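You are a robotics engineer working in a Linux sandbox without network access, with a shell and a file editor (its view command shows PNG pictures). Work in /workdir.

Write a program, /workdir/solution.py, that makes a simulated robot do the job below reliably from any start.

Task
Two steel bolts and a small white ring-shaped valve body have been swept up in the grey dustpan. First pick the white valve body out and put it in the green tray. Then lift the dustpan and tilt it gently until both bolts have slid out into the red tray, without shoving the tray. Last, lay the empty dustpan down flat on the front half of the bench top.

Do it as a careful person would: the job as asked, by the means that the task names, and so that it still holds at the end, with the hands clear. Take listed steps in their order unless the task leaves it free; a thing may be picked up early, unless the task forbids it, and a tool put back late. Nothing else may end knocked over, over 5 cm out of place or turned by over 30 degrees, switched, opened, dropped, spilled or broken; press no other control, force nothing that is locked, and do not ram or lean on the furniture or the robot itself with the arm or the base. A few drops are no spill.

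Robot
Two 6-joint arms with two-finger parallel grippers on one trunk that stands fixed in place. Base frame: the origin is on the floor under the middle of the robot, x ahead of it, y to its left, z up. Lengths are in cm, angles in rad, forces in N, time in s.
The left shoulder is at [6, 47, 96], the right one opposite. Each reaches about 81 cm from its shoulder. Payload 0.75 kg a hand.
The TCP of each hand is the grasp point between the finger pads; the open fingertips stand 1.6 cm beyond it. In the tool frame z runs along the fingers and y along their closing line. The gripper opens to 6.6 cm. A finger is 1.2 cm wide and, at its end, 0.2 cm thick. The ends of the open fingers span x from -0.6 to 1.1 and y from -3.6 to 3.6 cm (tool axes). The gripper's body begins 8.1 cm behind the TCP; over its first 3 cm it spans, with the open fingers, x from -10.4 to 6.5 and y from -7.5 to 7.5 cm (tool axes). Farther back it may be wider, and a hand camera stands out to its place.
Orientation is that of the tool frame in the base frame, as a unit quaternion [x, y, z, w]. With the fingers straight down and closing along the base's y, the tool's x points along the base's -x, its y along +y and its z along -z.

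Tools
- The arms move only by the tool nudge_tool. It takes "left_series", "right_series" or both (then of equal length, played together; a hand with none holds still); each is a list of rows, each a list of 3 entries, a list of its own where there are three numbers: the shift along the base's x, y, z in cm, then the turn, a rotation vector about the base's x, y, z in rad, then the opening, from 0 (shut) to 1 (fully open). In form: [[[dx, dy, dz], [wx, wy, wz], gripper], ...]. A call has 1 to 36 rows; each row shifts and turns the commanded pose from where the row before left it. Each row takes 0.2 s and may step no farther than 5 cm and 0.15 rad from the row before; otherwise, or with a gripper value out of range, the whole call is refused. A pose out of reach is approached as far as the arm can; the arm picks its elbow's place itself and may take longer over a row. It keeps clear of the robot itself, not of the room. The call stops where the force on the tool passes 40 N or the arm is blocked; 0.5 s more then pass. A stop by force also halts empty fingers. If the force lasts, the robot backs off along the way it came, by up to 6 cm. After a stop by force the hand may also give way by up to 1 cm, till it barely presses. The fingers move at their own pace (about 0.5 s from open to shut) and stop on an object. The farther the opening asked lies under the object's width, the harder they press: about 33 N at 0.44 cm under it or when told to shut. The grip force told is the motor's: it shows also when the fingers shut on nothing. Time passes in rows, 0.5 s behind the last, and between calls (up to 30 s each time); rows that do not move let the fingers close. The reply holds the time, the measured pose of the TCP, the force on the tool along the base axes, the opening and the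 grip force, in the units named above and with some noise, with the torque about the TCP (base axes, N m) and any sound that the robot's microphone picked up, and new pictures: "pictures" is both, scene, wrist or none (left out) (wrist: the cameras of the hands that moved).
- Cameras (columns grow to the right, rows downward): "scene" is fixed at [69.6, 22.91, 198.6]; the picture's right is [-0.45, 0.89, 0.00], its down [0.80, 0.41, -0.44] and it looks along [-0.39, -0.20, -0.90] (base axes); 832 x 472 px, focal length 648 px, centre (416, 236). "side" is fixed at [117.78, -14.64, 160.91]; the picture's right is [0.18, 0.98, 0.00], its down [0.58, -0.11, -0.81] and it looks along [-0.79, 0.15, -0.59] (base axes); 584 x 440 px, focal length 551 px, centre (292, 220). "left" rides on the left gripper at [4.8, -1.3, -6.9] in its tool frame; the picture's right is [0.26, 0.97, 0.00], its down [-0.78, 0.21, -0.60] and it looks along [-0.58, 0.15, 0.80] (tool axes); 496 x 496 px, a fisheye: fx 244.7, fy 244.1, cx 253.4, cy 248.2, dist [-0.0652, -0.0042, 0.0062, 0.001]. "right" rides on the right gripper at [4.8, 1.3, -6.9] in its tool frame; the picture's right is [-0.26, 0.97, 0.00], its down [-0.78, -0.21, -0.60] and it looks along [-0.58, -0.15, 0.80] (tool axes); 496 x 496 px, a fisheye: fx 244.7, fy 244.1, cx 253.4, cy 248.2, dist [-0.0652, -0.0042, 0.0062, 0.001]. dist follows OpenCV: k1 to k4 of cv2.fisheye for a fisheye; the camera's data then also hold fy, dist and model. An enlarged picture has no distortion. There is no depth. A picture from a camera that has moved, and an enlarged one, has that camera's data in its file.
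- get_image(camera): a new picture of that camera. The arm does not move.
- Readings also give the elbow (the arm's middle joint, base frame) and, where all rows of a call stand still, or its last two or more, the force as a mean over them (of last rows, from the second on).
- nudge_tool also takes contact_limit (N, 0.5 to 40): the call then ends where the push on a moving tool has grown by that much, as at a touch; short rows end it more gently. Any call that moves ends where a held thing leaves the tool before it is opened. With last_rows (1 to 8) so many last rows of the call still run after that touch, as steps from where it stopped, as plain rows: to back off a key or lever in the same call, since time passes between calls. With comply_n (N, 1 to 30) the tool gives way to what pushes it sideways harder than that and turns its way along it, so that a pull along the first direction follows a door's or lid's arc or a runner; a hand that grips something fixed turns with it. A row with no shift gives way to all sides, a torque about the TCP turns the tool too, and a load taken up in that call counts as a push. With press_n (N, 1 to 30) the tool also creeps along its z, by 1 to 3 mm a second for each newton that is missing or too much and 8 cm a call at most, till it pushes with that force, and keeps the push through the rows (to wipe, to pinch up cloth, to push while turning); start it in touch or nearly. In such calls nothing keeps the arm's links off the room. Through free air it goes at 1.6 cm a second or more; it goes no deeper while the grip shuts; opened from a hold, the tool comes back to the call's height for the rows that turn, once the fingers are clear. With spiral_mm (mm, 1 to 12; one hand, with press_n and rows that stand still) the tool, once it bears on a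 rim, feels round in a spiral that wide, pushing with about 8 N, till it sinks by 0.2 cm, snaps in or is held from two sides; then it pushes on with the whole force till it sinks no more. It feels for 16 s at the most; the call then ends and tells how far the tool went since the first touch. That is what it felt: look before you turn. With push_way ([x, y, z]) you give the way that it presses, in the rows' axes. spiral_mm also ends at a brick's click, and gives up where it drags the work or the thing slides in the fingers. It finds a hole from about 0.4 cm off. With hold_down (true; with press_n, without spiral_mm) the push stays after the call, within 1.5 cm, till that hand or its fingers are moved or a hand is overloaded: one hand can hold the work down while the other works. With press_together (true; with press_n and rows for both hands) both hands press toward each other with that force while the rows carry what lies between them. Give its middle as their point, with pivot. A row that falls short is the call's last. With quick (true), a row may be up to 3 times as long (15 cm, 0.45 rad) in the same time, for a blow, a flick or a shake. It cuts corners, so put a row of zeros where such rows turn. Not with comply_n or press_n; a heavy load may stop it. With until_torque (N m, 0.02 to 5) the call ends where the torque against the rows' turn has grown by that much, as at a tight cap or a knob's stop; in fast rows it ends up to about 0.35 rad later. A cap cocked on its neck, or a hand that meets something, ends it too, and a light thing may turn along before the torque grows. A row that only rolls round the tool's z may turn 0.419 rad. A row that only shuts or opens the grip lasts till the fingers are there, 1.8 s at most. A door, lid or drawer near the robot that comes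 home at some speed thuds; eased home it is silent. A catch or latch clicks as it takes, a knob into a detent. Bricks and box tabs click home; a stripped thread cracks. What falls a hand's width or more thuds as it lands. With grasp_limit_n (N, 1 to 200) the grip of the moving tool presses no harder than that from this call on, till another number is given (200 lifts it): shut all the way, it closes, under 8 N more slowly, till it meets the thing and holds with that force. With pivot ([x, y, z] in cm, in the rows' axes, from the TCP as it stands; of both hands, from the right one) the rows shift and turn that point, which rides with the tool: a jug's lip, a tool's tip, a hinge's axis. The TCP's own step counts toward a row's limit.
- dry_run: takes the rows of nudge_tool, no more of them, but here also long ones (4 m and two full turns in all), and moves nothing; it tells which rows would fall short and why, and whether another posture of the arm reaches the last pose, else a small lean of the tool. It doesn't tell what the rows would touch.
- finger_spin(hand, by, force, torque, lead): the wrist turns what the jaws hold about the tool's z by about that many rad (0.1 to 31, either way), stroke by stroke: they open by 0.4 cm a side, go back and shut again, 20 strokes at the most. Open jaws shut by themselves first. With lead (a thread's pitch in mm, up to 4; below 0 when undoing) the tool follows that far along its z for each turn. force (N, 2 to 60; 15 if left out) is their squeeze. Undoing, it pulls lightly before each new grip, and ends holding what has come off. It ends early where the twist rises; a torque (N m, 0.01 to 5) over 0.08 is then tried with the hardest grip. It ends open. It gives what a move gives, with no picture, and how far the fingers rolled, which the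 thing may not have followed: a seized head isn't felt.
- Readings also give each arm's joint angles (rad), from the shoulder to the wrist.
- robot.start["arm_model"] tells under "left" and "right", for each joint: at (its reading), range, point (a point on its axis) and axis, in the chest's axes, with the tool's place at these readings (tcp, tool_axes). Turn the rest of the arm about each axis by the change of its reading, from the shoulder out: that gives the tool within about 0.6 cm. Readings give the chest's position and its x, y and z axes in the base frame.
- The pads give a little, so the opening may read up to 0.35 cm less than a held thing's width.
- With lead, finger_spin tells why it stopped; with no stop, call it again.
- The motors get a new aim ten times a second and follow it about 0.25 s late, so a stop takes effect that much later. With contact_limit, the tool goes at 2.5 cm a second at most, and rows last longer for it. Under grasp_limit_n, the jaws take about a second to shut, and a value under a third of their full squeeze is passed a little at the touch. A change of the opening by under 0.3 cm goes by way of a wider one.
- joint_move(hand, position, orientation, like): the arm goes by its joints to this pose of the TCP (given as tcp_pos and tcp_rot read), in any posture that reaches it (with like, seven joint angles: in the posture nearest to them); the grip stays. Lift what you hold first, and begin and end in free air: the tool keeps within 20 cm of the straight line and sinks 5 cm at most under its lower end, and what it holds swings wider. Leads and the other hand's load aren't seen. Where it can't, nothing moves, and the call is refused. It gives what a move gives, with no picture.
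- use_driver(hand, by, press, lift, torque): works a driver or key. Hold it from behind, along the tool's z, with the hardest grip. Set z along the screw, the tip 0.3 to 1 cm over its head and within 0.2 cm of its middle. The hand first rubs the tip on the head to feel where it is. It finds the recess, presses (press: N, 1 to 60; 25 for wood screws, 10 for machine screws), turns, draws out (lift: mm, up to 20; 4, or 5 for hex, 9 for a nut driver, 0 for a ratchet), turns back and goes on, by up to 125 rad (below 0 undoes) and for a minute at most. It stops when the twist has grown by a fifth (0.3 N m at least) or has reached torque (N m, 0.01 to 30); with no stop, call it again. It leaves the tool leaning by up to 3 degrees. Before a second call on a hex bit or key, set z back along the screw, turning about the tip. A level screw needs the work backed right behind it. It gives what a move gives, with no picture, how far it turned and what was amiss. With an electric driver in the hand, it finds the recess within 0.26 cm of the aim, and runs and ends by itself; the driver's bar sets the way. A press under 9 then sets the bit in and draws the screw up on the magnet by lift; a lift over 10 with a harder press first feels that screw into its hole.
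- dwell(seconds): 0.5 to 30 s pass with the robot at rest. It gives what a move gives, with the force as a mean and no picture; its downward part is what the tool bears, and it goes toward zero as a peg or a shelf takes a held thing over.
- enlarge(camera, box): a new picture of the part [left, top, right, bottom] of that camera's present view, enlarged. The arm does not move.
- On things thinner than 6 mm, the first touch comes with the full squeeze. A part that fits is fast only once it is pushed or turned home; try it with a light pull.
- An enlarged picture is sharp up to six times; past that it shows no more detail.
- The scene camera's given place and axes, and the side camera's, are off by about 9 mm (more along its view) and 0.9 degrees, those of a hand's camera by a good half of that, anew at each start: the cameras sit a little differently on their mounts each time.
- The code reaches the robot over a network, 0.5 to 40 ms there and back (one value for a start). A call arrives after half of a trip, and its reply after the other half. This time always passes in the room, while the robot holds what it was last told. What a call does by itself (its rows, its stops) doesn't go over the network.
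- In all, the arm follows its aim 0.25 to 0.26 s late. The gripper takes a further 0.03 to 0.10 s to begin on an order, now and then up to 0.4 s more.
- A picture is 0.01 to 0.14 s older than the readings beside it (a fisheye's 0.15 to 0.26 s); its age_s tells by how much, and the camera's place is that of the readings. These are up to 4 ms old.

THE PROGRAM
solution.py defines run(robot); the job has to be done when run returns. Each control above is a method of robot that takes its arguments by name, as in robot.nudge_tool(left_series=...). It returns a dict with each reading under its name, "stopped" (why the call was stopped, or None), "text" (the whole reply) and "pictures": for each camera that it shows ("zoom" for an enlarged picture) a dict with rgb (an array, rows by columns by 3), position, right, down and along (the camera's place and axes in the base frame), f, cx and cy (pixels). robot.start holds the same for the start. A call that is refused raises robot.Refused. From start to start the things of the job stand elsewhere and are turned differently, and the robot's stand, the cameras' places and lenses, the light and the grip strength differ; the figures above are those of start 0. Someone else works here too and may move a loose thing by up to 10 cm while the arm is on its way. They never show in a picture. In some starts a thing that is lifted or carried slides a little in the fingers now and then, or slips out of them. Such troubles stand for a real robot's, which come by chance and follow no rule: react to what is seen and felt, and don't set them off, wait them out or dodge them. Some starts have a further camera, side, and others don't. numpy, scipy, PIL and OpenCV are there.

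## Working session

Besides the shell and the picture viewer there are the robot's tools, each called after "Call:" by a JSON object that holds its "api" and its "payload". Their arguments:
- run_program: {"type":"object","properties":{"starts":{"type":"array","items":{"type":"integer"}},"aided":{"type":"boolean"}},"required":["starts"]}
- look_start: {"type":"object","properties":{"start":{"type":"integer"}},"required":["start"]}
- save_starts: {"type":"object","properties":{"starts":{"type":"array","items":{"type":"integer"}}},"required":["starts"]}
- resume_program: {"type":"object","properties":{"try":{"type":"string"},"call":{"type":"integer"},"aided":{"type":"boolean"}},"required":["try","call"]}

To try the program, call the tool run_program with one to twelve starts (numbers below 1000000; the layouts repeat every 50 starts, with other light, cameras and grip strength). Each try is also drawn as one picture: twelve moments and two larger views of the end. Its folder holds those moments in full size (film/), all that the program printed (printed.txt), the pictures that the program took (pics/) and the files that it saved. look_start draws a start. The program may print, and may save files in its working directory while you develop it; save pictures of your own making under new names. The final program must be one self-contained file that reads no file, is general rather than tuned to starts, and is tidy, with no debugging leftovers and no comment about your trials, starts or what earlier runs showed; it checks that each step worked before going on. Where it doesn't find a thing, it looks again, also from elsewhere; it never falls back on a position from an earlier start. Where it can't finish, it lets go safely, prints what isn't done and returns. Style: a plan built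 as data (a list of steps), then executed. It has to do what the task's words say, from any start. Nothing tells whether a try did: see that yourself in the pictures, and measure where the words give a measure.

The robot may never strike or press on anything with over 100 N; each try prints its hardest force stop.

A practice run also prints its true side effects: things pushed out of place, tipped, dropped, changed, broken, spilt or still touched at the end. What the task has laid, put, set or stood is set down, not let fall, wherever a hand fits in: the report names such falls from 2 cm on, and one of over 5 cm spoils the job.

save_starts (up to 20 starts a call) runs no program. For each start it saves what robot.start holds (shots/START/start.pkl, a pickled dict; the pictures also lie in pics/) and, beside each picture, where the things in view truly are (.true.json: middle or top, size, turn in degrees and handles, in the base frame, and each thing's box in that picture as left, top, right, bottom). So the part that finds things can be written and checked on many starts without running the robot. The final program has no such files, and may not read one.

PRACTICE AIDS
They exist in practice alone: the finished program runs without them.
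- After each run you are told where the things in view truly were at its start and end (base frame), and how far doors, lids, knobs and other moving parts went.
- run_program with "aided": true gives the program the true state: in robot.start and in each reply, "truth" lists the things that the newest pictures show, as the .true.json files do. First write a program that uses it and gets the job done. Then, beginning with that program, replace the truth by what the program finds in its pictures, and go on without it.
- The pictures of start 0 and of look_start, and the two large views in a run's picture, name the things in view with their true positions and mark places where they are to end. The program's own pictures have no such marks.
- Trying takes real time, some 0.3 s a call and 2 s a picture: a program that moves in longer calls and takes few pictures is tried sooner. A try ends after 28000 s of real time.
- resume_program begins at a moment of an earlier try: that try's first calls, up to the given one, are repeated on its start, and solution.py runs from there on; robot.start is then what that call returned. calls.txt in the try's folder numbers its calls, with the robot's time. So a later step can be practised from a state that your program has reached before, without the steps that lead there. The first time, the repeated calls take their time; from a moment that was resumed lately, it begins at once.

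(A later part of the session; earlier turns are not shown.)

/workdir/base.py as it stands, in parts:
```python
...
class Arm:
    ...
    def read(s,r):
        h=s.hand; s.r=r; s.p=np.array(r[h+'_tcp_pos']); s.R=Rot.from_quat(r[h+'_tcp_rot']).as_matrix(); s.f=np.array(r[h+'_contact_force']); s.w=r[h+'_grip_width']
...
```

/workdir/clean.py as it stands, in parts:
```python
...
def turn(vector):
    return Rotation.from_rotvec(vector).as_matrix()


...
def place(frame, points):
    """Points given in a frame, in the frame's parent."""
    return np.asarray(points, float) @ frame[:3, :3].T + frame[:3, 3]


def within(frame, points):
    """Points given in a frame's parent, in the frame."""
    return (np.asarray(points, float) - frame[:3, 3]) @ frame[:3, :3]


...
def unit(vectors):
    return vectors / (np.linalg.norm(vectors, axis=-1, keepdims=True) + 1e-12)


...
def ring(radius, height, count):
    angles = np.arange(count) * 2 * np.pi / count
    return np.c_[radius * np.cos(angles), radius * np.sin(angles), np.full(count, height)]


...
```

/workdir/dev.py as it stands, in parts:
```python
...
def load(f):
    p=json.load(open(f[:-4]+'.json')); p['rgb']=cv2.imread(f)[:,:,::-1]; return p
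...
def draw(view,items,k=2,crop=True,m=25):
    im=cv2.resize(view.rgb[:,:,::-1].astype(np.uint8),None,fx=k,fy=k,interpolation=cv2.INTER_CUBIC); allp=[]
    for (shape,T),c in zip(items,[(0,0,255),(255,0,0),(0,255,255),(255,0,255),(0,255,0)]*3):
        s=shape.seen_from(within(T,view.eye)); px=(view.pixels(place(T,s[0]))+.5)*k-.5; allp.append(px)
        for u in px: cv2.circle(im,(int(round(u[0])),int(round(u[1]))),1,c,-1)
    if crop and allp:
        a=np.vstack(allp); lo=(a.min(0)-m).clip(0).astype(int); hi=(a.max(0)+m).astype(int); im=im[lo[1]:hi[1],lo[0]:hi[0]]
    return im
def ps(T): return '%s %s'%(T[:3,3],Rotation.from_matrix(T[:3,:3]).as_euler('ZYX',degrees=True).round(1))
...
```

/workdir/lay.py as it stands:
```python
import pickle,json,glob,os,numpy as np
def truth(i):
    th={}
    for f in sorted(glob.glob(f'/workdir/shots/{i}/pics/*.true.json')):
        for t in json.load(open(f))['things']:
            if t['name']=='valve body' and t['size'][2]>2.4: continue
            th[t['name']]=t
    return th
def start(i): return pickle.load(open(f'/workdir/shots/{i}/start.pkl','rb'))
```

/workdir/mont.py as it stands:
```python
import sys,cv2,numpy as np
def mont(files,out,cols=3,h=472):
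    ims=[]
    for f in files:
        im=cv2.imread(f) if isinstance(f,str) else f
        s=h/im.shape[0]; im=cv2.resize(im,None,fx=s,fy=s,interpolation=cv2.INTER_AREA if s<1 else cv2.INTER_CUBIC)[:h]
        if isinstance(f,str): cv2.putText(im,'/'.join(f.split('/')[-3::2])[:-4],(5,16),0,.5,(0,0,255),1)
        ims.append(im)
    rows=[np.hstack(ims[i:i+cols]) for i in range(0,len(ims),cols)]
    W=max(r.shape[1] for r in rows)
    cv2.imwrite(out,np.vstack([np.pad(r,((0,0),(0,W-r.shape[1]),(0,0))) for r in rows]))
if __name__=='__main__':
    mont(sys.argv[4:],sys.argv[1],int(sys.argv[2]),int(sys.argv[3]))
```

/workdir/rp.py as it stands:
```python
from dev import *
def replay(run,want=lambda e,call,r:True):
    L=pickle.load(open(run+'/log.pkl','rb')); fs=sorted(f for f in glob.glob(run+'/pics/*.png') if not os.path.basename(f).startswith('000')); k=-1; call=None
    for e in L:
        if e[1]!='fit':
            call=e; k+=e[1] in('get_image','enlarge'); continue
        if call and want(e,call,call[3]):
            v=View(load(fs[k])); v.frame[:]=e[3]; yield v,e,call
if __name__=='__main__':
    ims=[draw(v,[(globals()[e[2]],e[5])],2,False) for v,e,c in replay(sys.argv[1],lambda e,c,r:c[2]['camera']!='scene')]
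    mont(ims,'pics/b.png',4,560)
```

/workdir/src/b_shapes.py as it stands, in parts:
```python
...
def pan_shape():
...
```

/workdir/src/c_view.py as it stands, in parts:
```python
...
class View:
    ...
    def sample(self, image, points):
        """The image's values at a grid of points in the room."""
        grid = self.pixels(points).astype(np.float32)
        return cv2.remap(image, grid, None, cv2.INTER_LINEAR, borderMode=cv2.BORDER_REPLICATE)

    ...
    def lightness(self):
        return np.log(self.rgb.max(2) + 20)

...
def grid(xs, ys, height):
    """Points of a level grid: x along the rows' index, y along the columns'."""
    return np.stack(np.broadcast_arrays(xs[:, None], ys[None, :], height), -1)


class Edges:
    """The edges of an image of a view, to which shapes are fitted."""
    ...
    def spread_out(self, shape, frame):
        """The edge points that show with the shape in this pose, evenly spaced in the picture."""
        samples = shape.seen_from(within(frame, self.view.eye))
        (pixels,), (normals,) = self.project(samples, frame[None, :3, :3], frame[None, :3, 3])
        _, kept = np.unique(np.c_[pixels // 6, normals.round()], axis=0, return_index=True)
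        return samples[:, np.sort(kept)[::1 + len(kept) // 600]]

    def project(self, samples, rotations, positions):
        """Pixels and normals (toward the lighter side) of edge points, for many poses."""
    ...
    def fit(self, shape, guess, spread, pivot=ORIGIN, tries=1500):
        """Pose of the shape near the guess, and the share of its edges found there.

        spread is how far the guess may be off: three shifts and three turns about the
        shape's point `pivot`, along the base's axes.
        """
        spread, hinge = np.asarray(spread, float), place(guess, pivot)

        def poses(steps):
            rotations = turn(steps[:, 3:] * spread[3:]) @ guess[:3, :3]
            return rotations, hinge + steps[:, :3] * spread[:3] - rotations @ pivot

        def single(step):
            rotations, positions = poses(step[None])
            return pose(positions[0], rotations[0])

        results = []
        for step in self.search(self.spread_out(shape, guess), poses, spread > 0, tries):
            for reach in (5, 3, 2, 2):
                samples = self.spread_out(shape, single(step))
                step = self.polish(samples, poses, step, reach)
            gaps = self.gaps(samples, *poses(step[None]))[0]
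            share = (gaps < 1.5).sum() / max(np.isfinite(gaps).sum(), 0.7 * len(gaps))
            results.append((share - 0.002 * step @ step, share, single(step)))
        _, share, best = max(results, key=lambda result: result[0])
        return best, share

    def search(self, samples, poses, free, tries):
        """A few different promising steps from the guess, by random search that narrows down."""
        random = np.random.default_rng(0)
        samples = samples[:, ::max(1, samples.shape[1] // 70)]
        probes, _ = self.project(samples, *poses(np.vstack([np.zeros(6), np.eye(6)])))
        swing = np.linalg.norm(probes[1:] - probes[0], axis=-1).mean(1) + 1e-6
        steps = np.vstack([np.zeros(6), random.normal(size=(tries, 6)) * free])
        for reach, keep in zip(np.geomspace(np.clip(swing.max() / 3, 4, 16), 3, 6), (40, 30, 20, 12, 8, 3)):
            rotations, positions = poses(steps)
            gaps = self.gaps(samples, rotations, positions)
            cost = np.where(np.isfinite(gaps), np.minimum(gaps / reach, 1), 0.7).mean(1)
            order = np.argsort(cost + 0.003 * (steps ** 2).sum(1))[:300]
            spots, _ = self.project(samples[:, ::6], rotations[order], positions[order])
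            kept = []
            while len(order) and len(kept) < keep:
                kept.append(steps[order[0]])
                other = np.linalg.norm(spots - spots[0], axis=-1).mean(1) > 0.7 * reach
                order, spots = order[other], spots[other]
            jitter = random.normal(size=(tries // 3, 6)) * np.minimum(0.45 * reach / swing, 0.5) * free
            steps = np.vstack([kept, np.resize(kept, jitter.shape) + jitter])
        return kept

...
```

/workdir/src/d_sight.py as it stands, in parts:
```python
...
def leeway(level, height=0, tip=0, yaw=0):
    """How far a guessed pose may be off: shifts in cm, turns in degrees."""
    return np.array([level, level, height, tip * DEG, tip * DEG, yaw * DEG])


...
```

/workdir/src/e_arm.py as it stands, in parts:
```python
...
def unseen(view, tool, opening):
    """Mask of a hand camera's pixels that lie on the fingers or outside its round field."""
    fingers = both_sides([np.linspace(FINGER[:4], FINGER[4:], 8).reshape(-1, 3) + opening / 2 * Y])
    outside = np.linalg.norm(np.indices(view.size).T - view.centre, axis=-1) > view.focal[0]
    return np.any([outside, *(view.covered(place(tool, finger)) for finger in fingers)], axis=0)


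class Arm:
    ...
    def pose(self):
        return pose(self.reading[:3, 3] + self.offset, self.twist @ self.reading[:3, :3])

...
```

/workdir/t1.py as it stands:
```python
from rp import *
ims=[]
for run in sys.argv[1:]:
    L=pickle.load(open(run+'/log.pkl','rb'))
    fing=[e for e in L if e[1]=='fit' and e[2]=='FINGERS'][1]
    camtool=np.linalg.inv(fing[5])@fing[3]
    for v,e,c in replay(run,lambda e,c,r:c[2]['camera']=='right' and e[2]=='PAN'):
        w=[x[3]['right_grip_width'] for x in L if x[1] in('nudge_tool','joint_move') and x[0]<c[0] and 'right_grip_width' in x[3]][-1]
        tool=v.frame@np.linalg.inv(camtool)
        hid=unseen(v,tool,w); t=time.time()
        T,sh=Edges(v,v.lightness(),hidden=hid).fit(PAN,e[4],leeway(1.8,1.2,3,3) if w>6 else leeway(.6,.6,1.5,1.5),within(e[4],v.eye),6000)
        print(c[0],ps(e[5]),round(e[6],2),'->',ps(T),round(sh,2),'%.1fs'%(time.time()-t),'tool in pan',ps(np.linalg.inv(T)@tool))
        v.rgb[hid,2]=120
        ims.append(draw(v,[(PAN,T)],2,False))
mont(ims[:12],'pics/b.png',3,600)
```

View /workdir/pics/b.png

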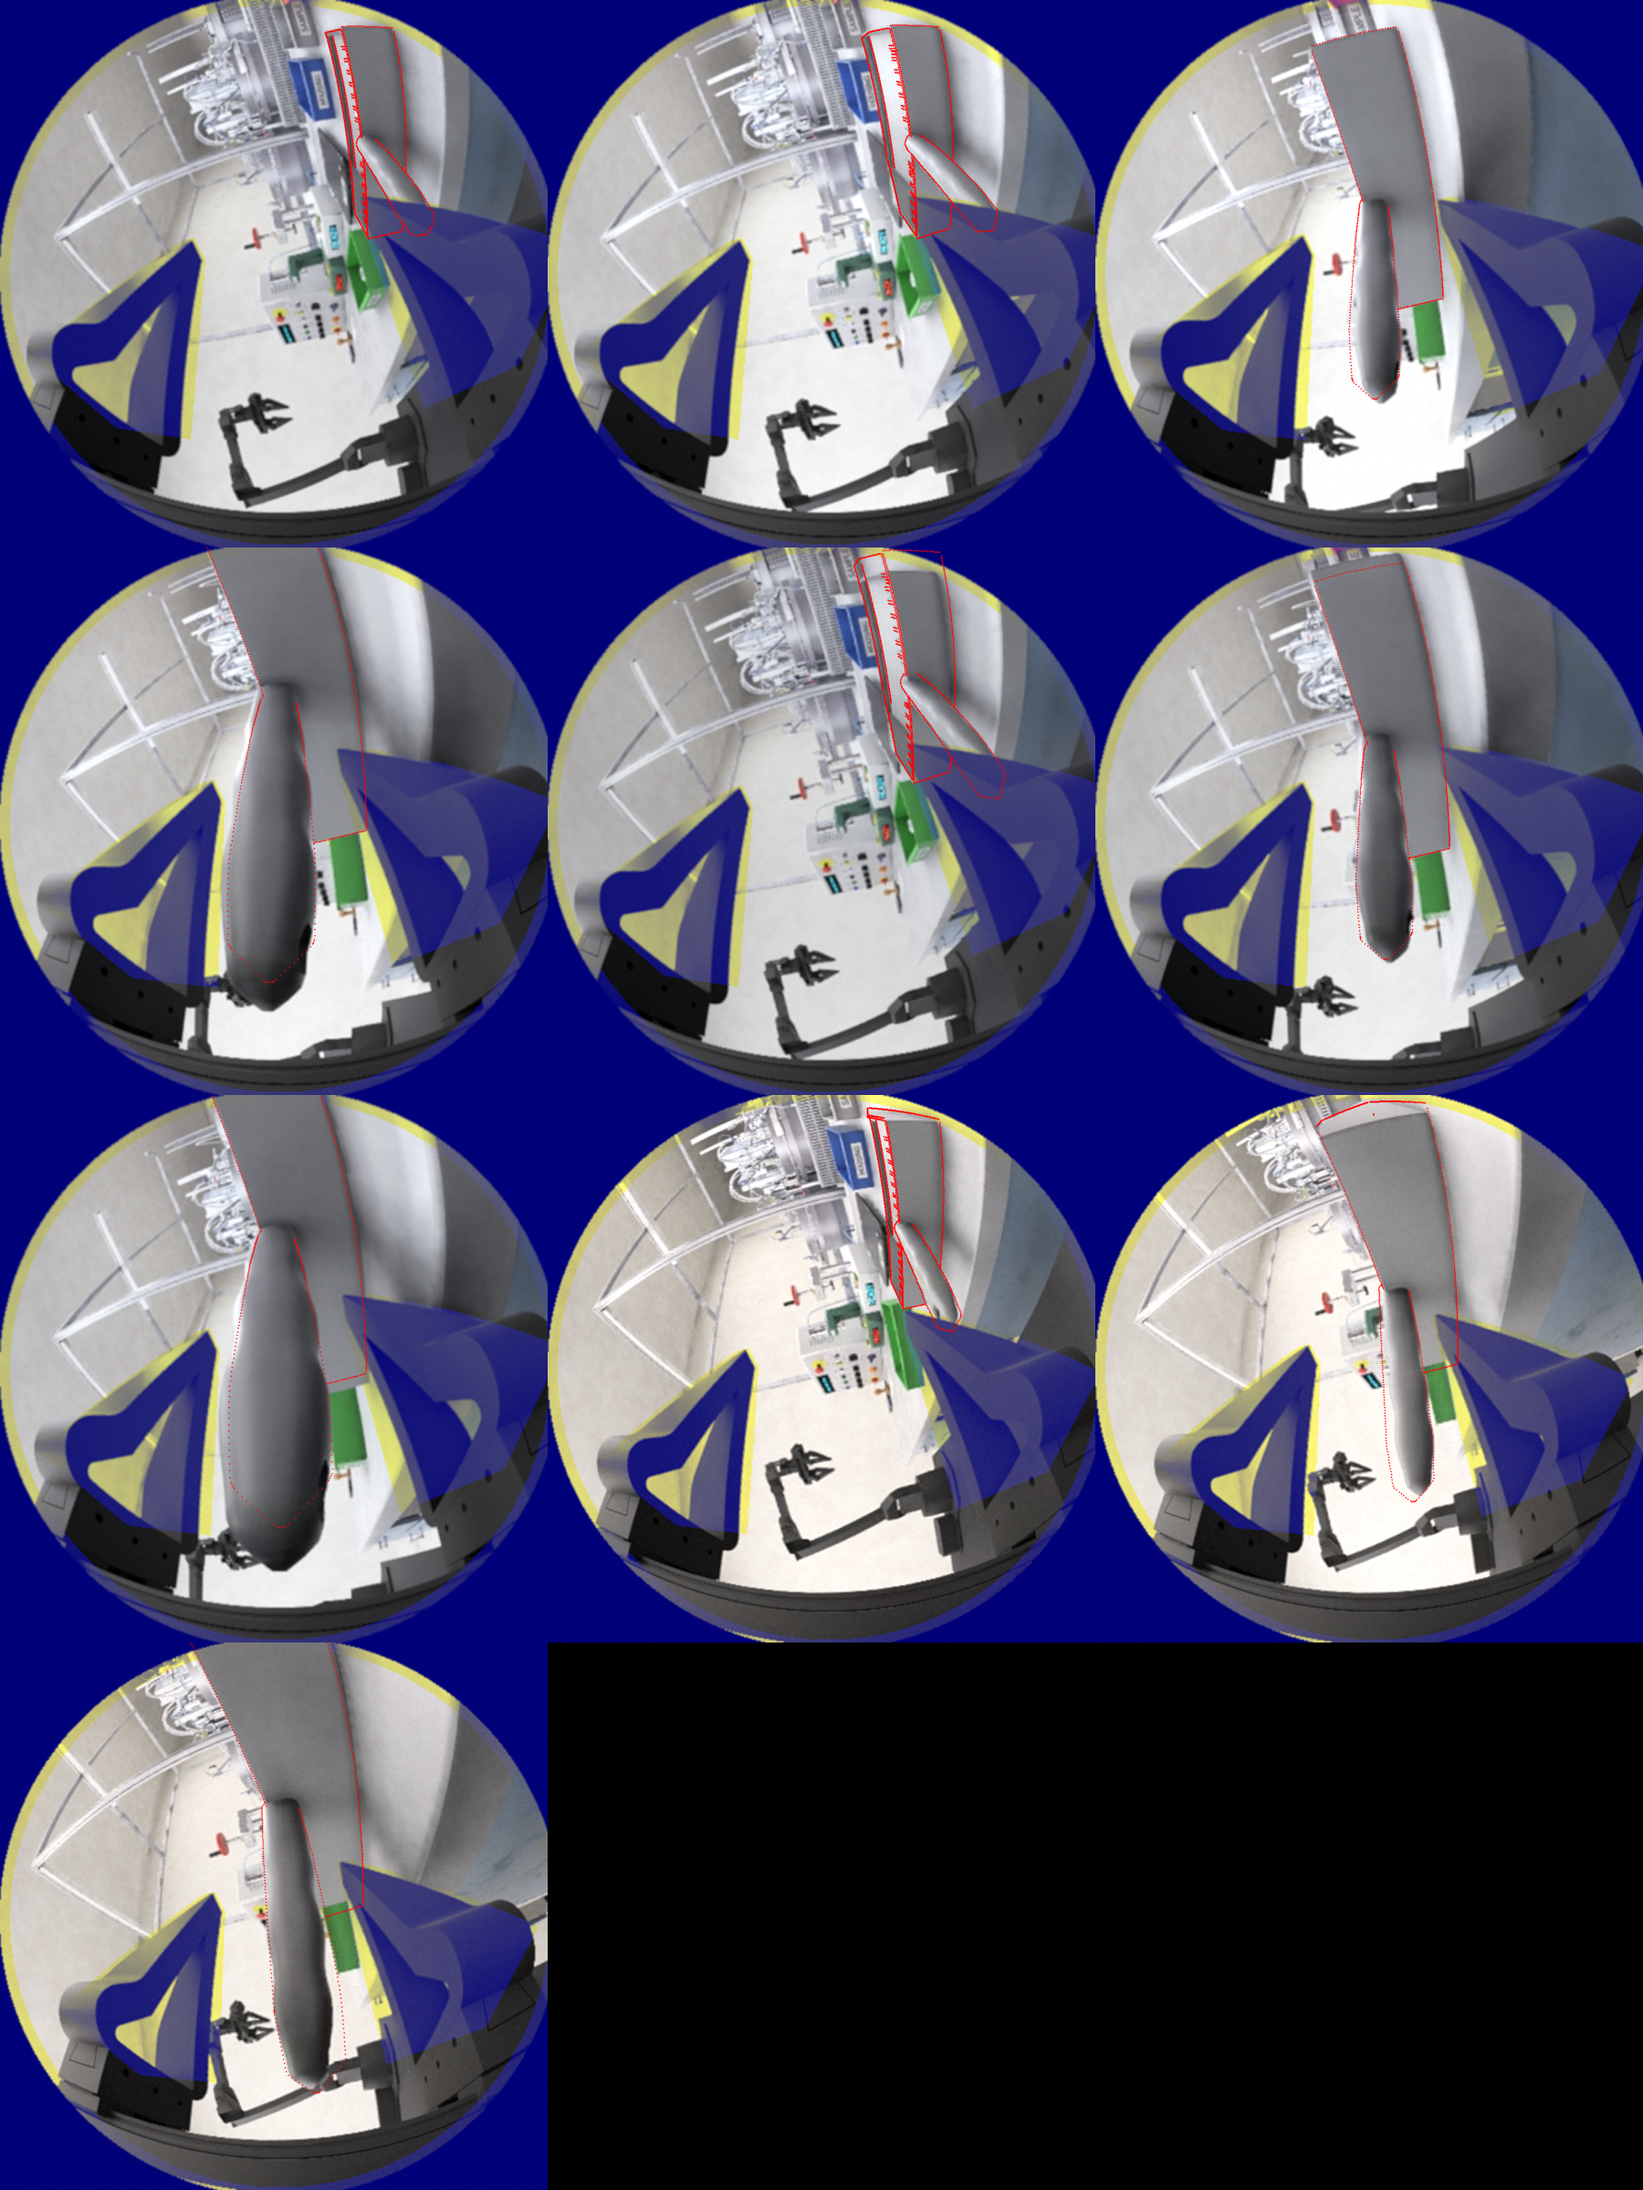

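```bash
cd /workdir; python3 - <<'E'
s=open('src/c_view.py').read()
a=s.index('    def search(self'); 
s=s[:a]+'''    def rates(self, samples, poses, step):
        """Pixels and normals of the edge points, and how fast each part of the step moves them that way."""
        pixels, normals = self.project(samples, *poses(step + np.vstack([np.zeros(6), 0.01 * np.eye(6)])))
        return pixels[0], normals[0], ((pixels[1:] - pixels[0]) * normals[0]).sum(-1).T / 0.01

    def search(self, samples, poses, tries):
        """A few different promising steps from the guess, by random search that narrows down."""
        random = np.random.default_rng(0)
        *_, rate = self.rates(samples, poses, np.zeros(6))
        stiffness, free = rate.T @ rate / len(rate), rate.any(0)
        telling = np.cumsum(1 + (rate @ np.linalg.inv(stiffness + np.eye(6)) * rate).sum(1))
        samples = samples[:, np.searchsorted(telling, np.linspace(0, telling[-1], 100))]
        steps = np.vstack([np.zeros(6), random.normal(size=(tries, 6)) * free])
        widest = np.clip(np.sqrt(stiffness.max()) / 2, 4, 20)
        for reach, keep in zip(np.geomspace(widest, 3, 8), (40, 30, 24, 18, 12, 8, 5, 3)):
            rotations, positions = poses(steps)
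            gaps = self.gaps(samples, rotations, positions)
            cost = np.where(np.isfinite(gaps), np.minimum(gaps / reach, 1), 0.6).mean(1) + 0.003 * (steps ** 2).sum(1)
            order = np.argsort(cost)[:300]
            spots, _ = self.project(samples[:, ::8], rotations[order], positions[order])
            kept = []
            while len(order) and len(kept) < keep:
                kept.append(steps[order[0]])
                other = np.linalg.norm(spots - spots[0], axis=-1).mean(1) > 0.7 * reach
                order, spots = order[other], spots[other]
            scatter = np.linalg.inv(stiffness / (0.3 * reach) ** 2 + 4 * np.eye(6))
            jitter = random.multivariate_normal(np.zeros(6), scatter, tries // 4) * free
            steps = np.vstack([kept, np.resize(kept, jitter.shape) + jitter])
        return kept

    def polish(self, samples, poses, step, reach):
        """One least-squares step that draws the edge points onto the picture's edges nearby."""
        pixels, normal, rate = self.rates(samples, poses, step)
        offsets = np.arange(-reach, reach + 0.1, 0.25)
        probe = pixels[:, None] + offsets[:, None] * normal[:, None]
        across = sum(ndimage.map_coordinates(slope, [probe[..., 1], probe[..., 0]], order=1) * normal[:, [axis]]
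                     for axis, slope in enumerate(self.slopes))
        across = ndimage.gaussian_filter1d(np.where(samples[2].any(1)[:, None], across, abs(across)), 2)
        peak = (across * np.exp(-0.5 * (offsets / reach) ** 2)
                * (across >= ndimage.maximum_filter1d(across, 3, mode="constant", cval=np.inf)))
        found = peak.max(1) > 0.6 * self.weakest
        miss, rate = offsets[peak.argmax(1)][found], rate[found]
        change = np.zeros(6)
        for _ in range(5):
            weight = 0.5 / (1 + ((miss - rate @ change) / (0.4 * reach)) ** 2)
            change = np.linalg.solve(rate.T * weight @ rate + np.eye(6), rate.T * weight @ miss - step)
        return step + change


'''
s=s.replace("poses, spread > 0, tries)","poses, tries)")
open('src/c_view.py','w').write(s)
E
sed -i '/v.rgb\[hid,2\]/d' t1.py; python3 t1.py runs/013_start15 runs/013_start23
```

```text
39 [33.5  -9.73 88.08] [-2.9 -0.7  1.8] 0.54 -> [ 31.12 -12.18  88.58] [-1.9 -0.9  1.6] 0.59 1.1s tool in pan [-16.43  -4.25  13.58] [-77.   -0.9 -92.8]
58 [ 33.09 -12.04  88.36] [-2.7 -6.3  1.2] 0.6 -> [ 32.69 -12.18  88.45] [-2.3 -6.3  1.2] 0.59 1.0s tool in pan [-15.27  -4.08  15.17] [-77.2   0.5 -98.2]
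62 [ 32.53 -10.4   89.41] [-2.  -1.8  0.6] 0.65 -> [ 32.54 -10.56  89.42] [-0.8 -3.   0.8] 0.67 1.2s tool in pan [-9.48 -4.32  4.54] [-78.5  -0.4 -95. ]
69 [ 31.92 -10.42  88.25] [-1.3  0.5  0.7] 0.63 -> [ 31.91 -10.08  88.25] [-0.7  1.2  0.7] 0.71 1.3s tool in pan [-7.39  0.2   4.84] [-78.1   0.1 -91. ]
84 [ 33.64 -11.66  88.63] [-5.1 -5.2  0.1] 0.5 -> [ 30.83 -12.    89.1 ] [-5.  -5.8  0.5] 0.55 2.1s tool in pan [-13.37  -4.96  13.9 ] [-74.3   1.3 -97.5]
88 [ 31.76 -10.65  88.96] [-1.9 -0.6  1.2] 0.64 -> [ 31.58 -11.53  88.98] [ 0.6 -2.4  1.9] 0.68 1.5s tool in pan [-8.49 -2.65  4.84] [-80.2  -0.8 -94.7]
90 [ 32.19 -11.49  88.04] [-2.1 -0.3  0.2] 0.69 -> [ 31.18 -11.4   88.06] [-0.9 -0.3  1. ] 0.6 1.7s tool in pan [-6.31  1.11  5.09] [-78.9  -0.5 -92.6]
38 [29.15 -9.4  88.63] [ 6.  -0.5  3.6] 0.6 -> [ 28.8  -10.16  88.7 ] [ 0.6 -0.5  1.2] 0.62 1.4s tool in pan [-17.18  -6.4   13.35] [-65.7   0.1 -92.6]
45 [ 26.97 -11.43  87.87] [ 1.   0.3 -0.7] 0.42 -> [ 27.26 -10.65  87.76] [-3.  -0.4 -2.2] 0.66 1.6s tool in pan [-8.12 -5.65  5.54] [-62.4   2.9 -91.1]
47 [ 27.22 -11.75  88.18] [ 0.7 -0.5 -1. ] 0.52 -> [27.04 -9.11 88.15] [-1.5  0.3 -0.9] 0.7 1.7s tool in pan [-6.48 -2.21  5.07] [-64.    1.7 -91. ]
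```

View /workdir/pics/b.png

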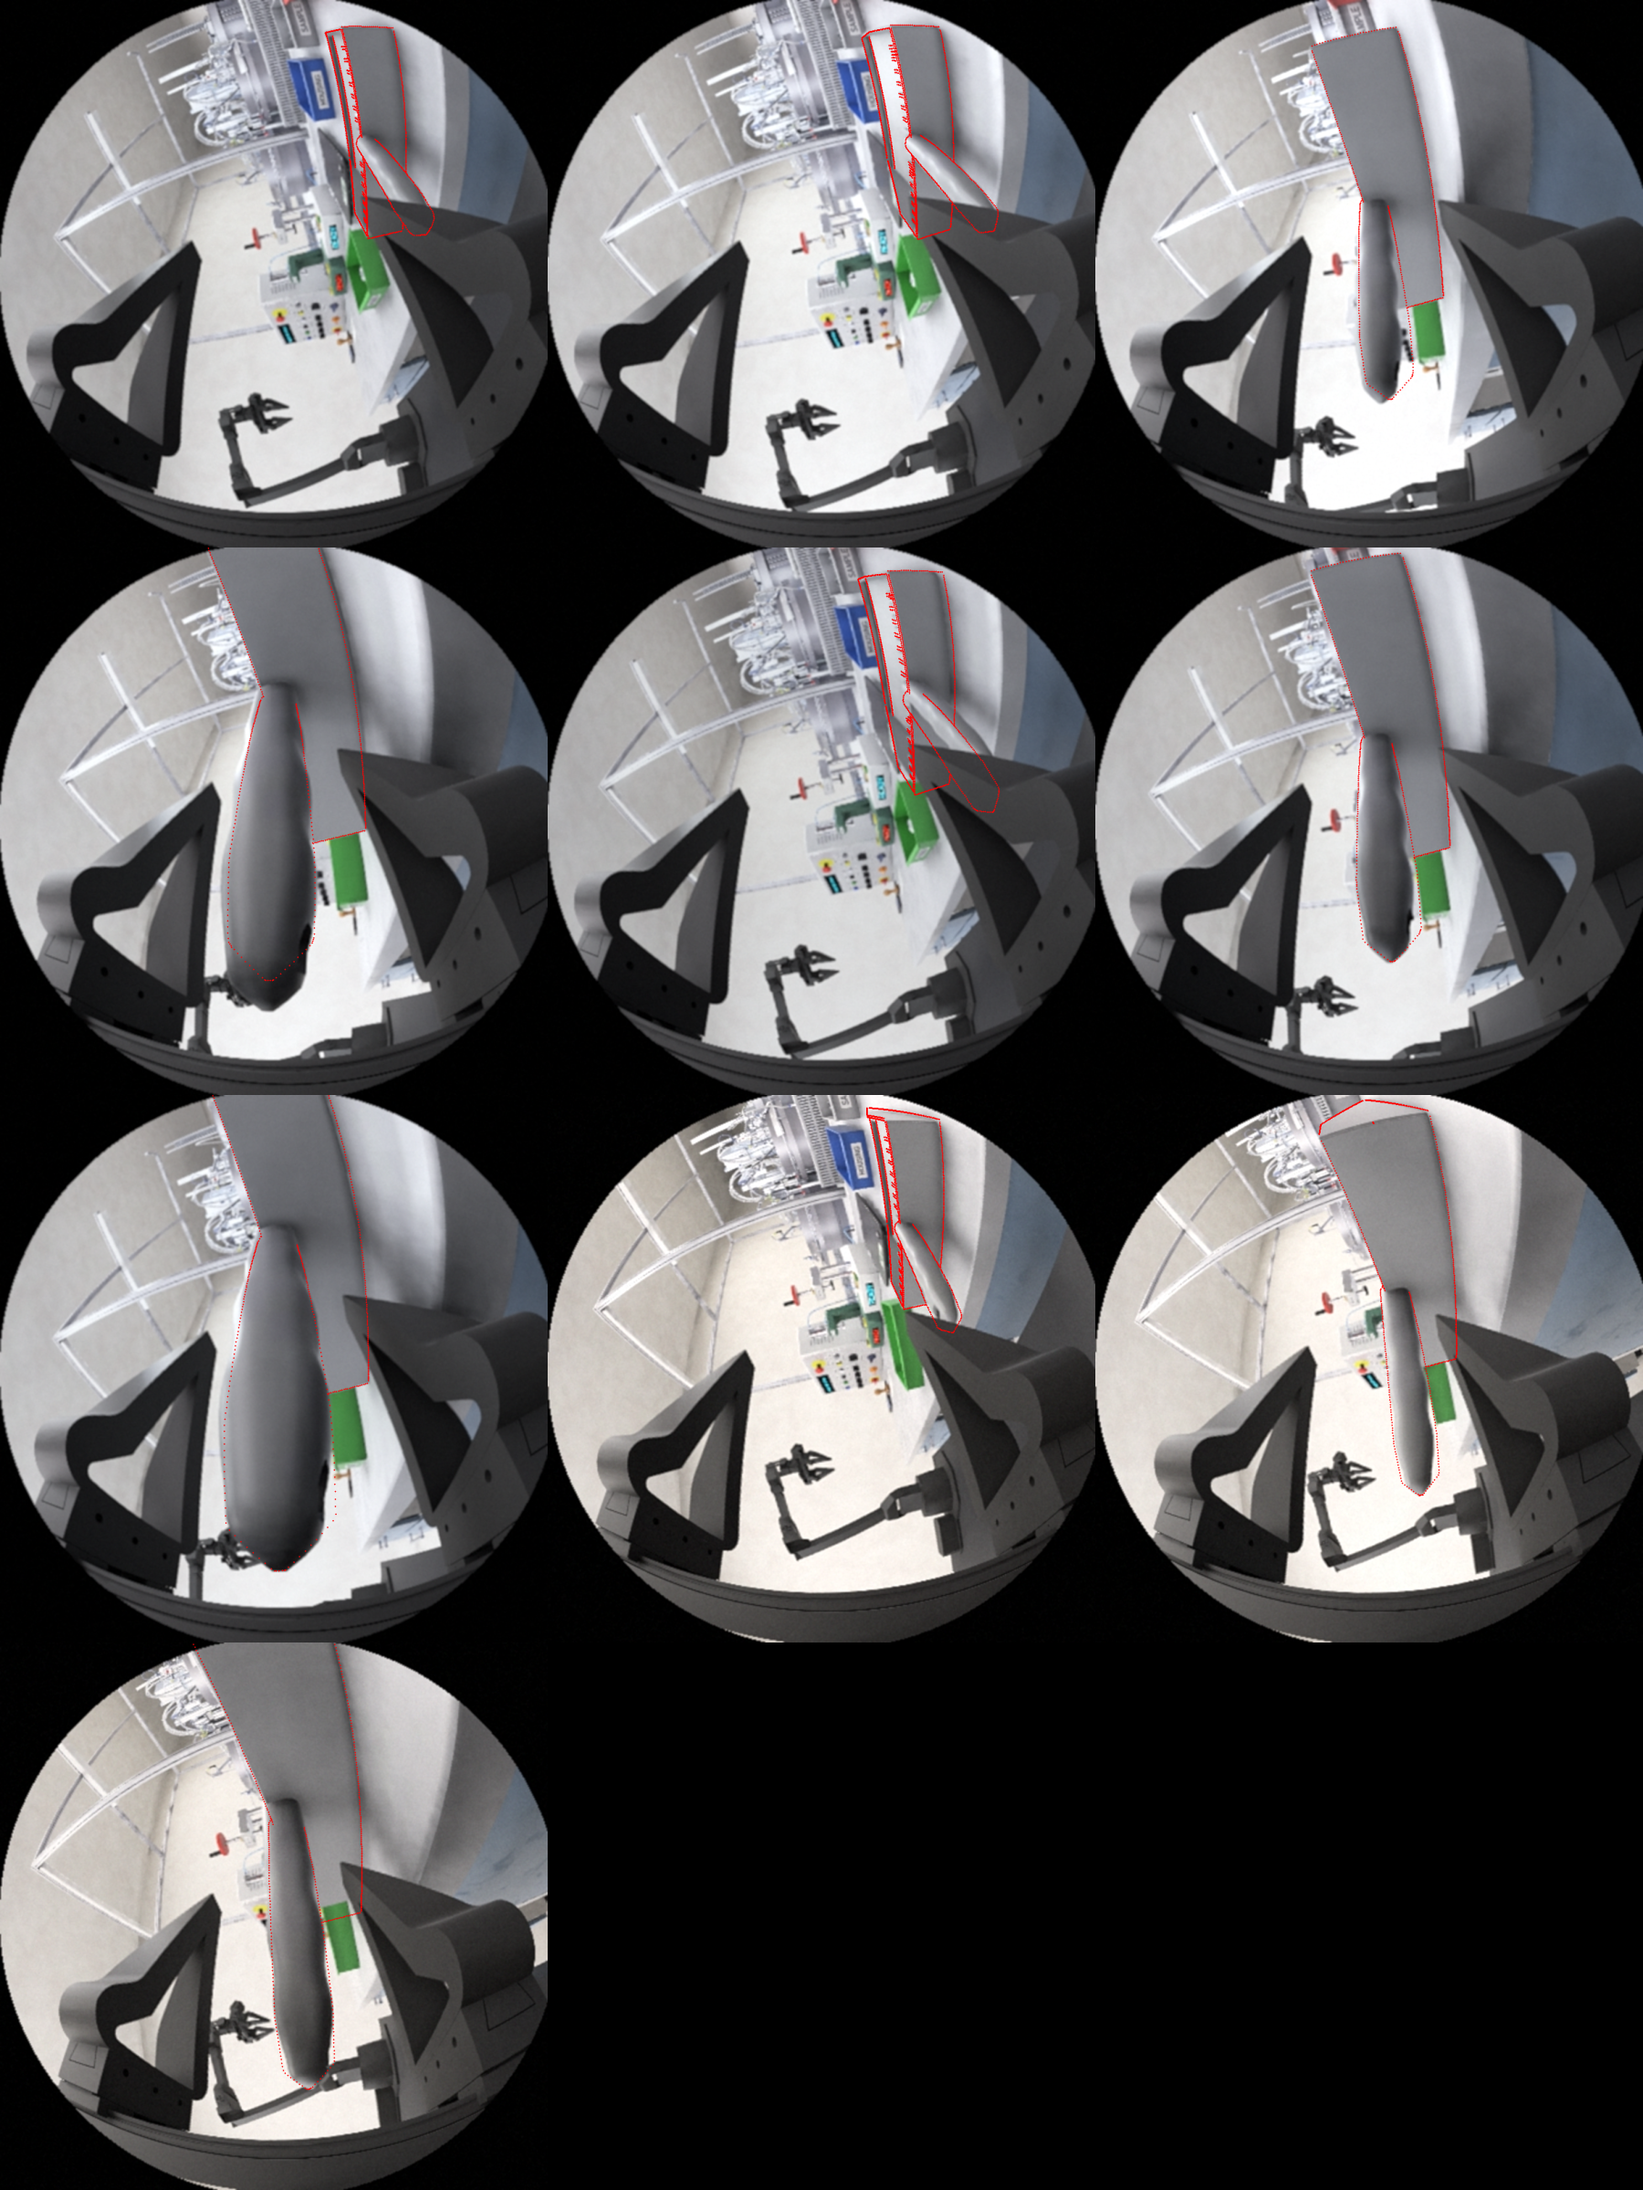

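```bash
cd /workdir; ls runs; ls runs/013_start15/pics | grep -E "right.png"; ls runs/013_start23/pics | grep -E "right.png"; ls runs/012_start6/pics | grep -E "right.png"; for r in runs/00* runs/010* runs/011*; do echo $r $(ls $r/pics | grep -c "right.png"); done; cat > t2.py <<'E'
from rp import *
ims=[]
def rect(v,T):
    # virtual pinhole view aimed at the handle, picture's x along the handle
    c=place(T,(-6.5,0,4.9)); z=unit(c-v.eye); y=-T[:3,2]; y=unit(y-z*(y@z)); x=np.cross(y,z); d=np.linalg.norm(c-v.eye)
    u=np.linspace(-12,6,1000); w=np.linspace(-3,3,333)
    P=c+u[None,:,None]*x+w[:,None,None]*y
    return cv2.remap(v.rgb,v.pixels(P).astype(np.float32),None,cv2.INTER_CUBIC).clip(0,255)[:,:,::-1].astype(np.uint8)
for run,ns in (('runs/013_start15',(62,69)),('runs/013_start23',(45,47))):
    for v,e,c in replay(run,lambda e,c,r:c[0] in ns): ims.append(rect(v,e[5]))
for run,ns in (('runs/013_start15',(35,)),('runs/013_start23',(4,))):
    for v,e,c in replay(run,lambda e,c,r:c[0] in ns and e[2]=='PAN'):
        g=grid(np.linspace(-15,3,1000),np.linspace(3,-3,333),0.).transpose(1,0,2).copy(); g[...,2]=4.3-g[...,0]*.087
        ims.append(v.sample(v.rgb,place(e[5],g))[:,:,::-1].astype(np.uint8))
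mont(ims,'pics/b.png',2,333)
E
python3 t2.py
```

```text
003_start0
004_start0
005_start0
006_start0
007_start0
008_start0
009_start6
010_start0
011_start6
012_start6
013_start1
013_start15
013_start2
013_start21
013_start23
013_start4
000_right.png
047_right.png
071_right.png
076_right.png
084_right.png
101_right.png
106_right.png
108_right.png
000_right.png
046_right.png
055_right.png
057_right.png
000_right.png
045_right.png
054_right.png
057_right.png
runs/003_start0 1
runs/004_start0 8
runs/005_start0 9
runs/006_start0 10
runs/007_start0 10
runs/008_start0 20
runs/009_start6 20
runs/010_start0 20
runs/011_start6 1
```

View /workdir/pics/b.png

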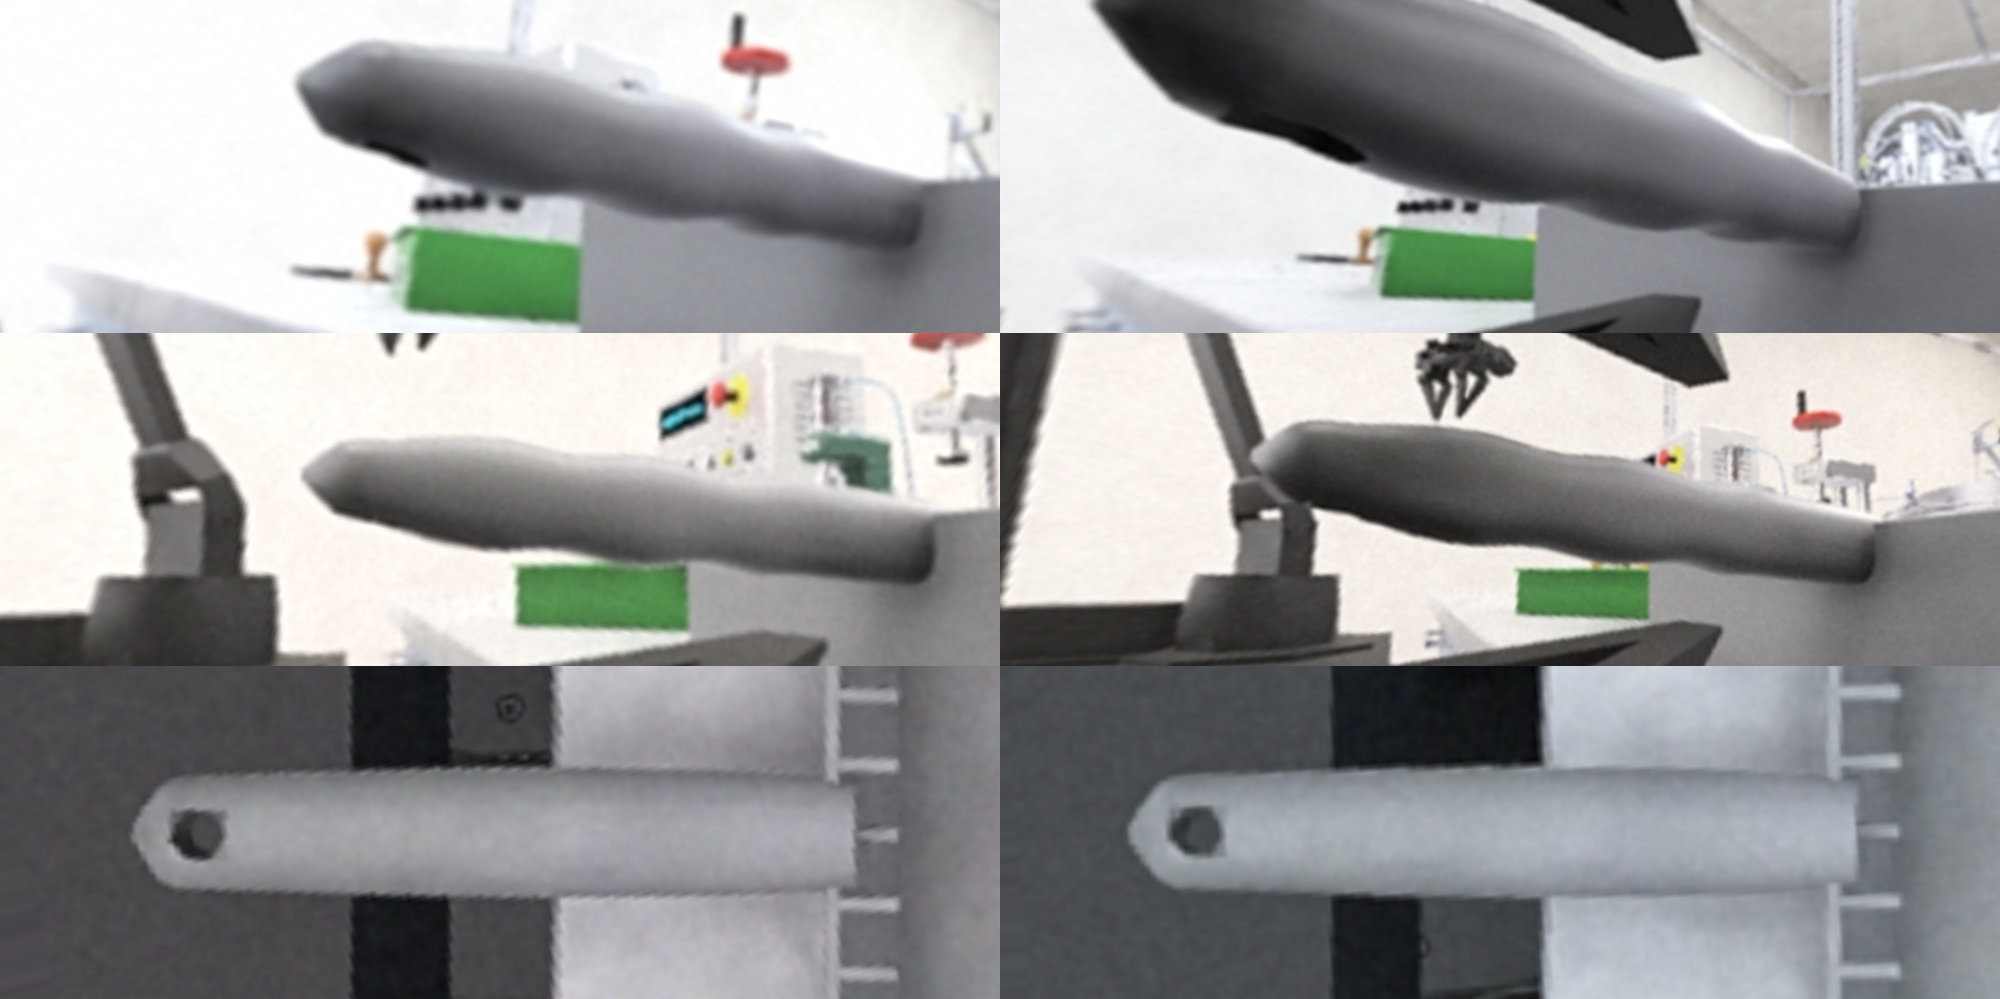

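```bash
cd /workdir; cat > hba.py <<'E'
import dev
from rp import *
XS=[0.4,-3,-6.2,-9,-11.8,-12.65]; W=[0.88,1.13,1.16,1.12,1.0,0.1]
def mk(p):
    z0,sl,cv=p[:3]; T=list(p[3:8])+[0.08]; xs=list(XS); xs[-1]=p[8]; xs[-2]=p[9]
    return np.array([(x,w*c,z0-sl*x/10+cv*x*(x+12)/36+t*s) for c,s,_ in ring(1,0,12) for x,w,t in zip(xs,W,T)])
def setp(p):
    dev.HANDLE=mk(p); dev.PAN_WALL=p[10]; dev.PAN_HALF=p[11]; return dev.pan_shape()
p=np.array([4.28,.87,0,.9,1.05,1.1,1.05,.72,-12.65,-11.8,4.83,12.25])
S=setp(p); items=[]
for run in ('runs/013_start15','runs/013_start23','runs/012_start6'):
    L=pickle.load(open(run+'/log.pkl','rb'))
    fing=[e for e in L if e[1]=='fit' and e[2]=='FINGERS'][-1]
    camtool=np.linalg.inv(fing[5])@fing[3]
    for v,e,c in replay(run,lambda e,c,r:c[2]['camera']=='right' and e[2]=='PAN'):
        w=[x[3]['right_grip_width'] for x in L if x[1] in('nudge_tool','joint_move') and x[0]<c[0] and 'right_grip_width' in x[3]][-1]
        tool=v.frame@np.linalg.inv(camtool)
        E=Edges(v,v.lightness(),hidden=unseen(v,tool,w))
        T,sh=E.fit(S,e[4],leeway(1.8,1.2,3,3) if w>6 else leeway(1,.7,2,2),within(e[4],v.eye),20000)
        print(c[0],ps(T),round(sh,2),'tool in pan',ps(np.linalg.inv(T)@tool)); items.append([E,T,tool,w])
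def score(p,refit=False):
    S=setp(p); tot=0
    for it in items:
        E,T,_,w=it
        if w>6 and not refit: continue
        sp=leeway(1,1,3,3); piv=within(T,E.view.eye); h=E.view.eye
        def poses(st):
            R=turn(st[:,3:]*sp[3:])@T[:3,:3]; return R,h+st[:,:3]*sp[:3]-R@piv
        sm=E.spread_out(S,T); st=np.zeros(6)
        for r in (6,4,3): st=E.polish(sm,poses,st,r)
        g=E.gaps(sm,*poses(st[None]))[0]; g=g[np.isfinite(g)]; tot+=(np.minimum(g,5)).mean()
        if refit: R,t=poses(st[None]); it[1]=pose(t[0],R[0])
    return tot
best=score(p)
for it,d in enumerate((.1,.1,.06,.04,.03)):
    for k in range(len(p)):
        for sg in (1,-1):
            q=p.copy(); q[k]+=sg*d; s=score(q)
            if s<best: best,p=s,q; break
    score(p,True); best=score(p); print(best,p)
S=setp(p)
for E,T,tool,w in items: print('tool in pan',ps(np.linalg.inv(T)@tool))
mont([draw(E.view,[(S,T)],2,True) for E,T,_,_ in items],'pics/b.png',7,800)
E
time python3 hba.py
```

```text
39 [ 30.72 -12.15  88.74] [-0.4 -0.8  2.2] 0.59 tool in pan [-16.18  -3.7   13.42] [-78.4  -1.6 -92.8]
58 [ 32.66 -12.17  88.47] [-2.3 -6.3  1.2] 0.58 tool in pan [-15.24  -4.09  15.16] [-77.2   0.5 -98.2]
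62 [ 32.33 -10.54  89.45] [-1.2 -1.   0.9] 0.74 tool in pan [-9.38 -4.41  4.19] [-78.1  -0.9 -93.1]
69 [ 31.14 -10.91  88.17] [-1.4  1.   0.4] 0.75 tool in pan [-6.63  0.94  4.94] [-77.4   0.5 -91.1]
84 [ 31.03 -12.05  89.04] [-6.  -5.9  0.2] 0.57 tool in pan [-13.47  -5.26  13.95] [-73.3   1.7 -97.4]
88 [ 31.51 -11.52  88.99] [ 0.6 -1.7  2. ] 0.76 tool in pan [-8.48 -2.66  4.72] [-80.2  -1.  -94. ]
90 [ 31.26 -11.69  88.08] [ 0.4 -1.1  1. ] 0.73 tool in pan [-6.3   1.55  5.16] [-80.2  -0.5 -93.4]
38 [ 28.86 -10.24  88.73] [ 1.1 -0.3  1.6] 0.64 tool in pan [-17.33  -6.07  13.31] [-66.2  -0.4 -92.6]
45 [ 27.22 -10.61  87.78] [-3.3  0.1 -2.2] 0.76 tool in pan [-8.1  -5.73  5.45] [-62.    2.6 -90.7]
47 [27.07 -9.86 88.11] [-2.3  0.2 -1.4] 0.7 tool in pan [-6.5  -1.6   5.11] [-63.1   2.2 -90.8]
37 [ 40.68 -10.54  87.27] [-6.1  1.1 -2.6] 0.64 tool in pan [-14.3    2.3   14.68] [-71.3   2.6 -90.2]
44 [41.5  -6.05 88.84] [-0.8 -0.9  0.7] 0.73 tool in pan [-8.21 -3.82  4.71] [-77.5  -0.4 -93.1]
46 [41.1  -5.55 87.74] [-1.6  1.6  0.1] 0.68 tool in pan [-6.3   0.11  5.26] [-76.1   0.2 -90.2]
8.608033 [  4.28   0.87  -0.1    0.9    0.95   1.     1.15   0.72 -12.65 -11.9    4.73  12.35]
7.991824 [  4.18   0.87  -0.1    0.8    0.85   1.1    1.15   0.72 -12.55 -11.9    4.73  12.35]
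7.761346 [  4.12   0.93  -0.1    0.8    0.91   1.1    1.15   0.72 -12.55 -11.9    4.73  12.35]
7.5984917 [  4.12   0.93  -0.14   0.76   0.91   1.06   1.15   0.68 -12.55 -11.94   4.69  12.35]
7.716116 [  4.09   0.9   -0.14   0.76   0.91   1.06   1.15   0.68 -12.55 -11.94   4.69  12.35]
tool in pan [-15.95  -3.03  13.08] [-80.5  -2.4 -92.6]
tool in pan [-15.88  -3.87  15.11] [-78.    0.1 -97.8]
tool in pan [-9.21 -4.74  3.99] [-76.9  -0.8 -92.3]
tool in pan [-6.48  1.1   4.84] [-77.1   0.8 -90.5]
tool in pan [-13.72  -4.58  13.84] [-75.4   0.5 -97.3]
tool in pan [-8.37 -2.98  4.56] [-79.1  -0.8 -93.3]
tool in pan [-6.18  1.82  5.07] [-80.2  -0.  -92.9]
tool in pan [-17.77  -5.78  13.21] [-67.   -0.8 -92.4]
tool in pan [-7.84 -6.17  5.26] [-60.6   2.6 -89.9]
tool in pan [-6.3  -1.95  4.96] [-62.2   2.1 -90.1]
tool in pan [-14.25   2.29  14.39] [-71.3   2.8 -89.7]
tool in pan [-7.93 -4.23  4.58] [-75.9  -0.2 -92.6]
tool in pan [-5.91  0.5   5.26] [-75.8   0.5 -90.9]
real	1m8.099s
user	1m9.274s
sys	0m5.874s
```

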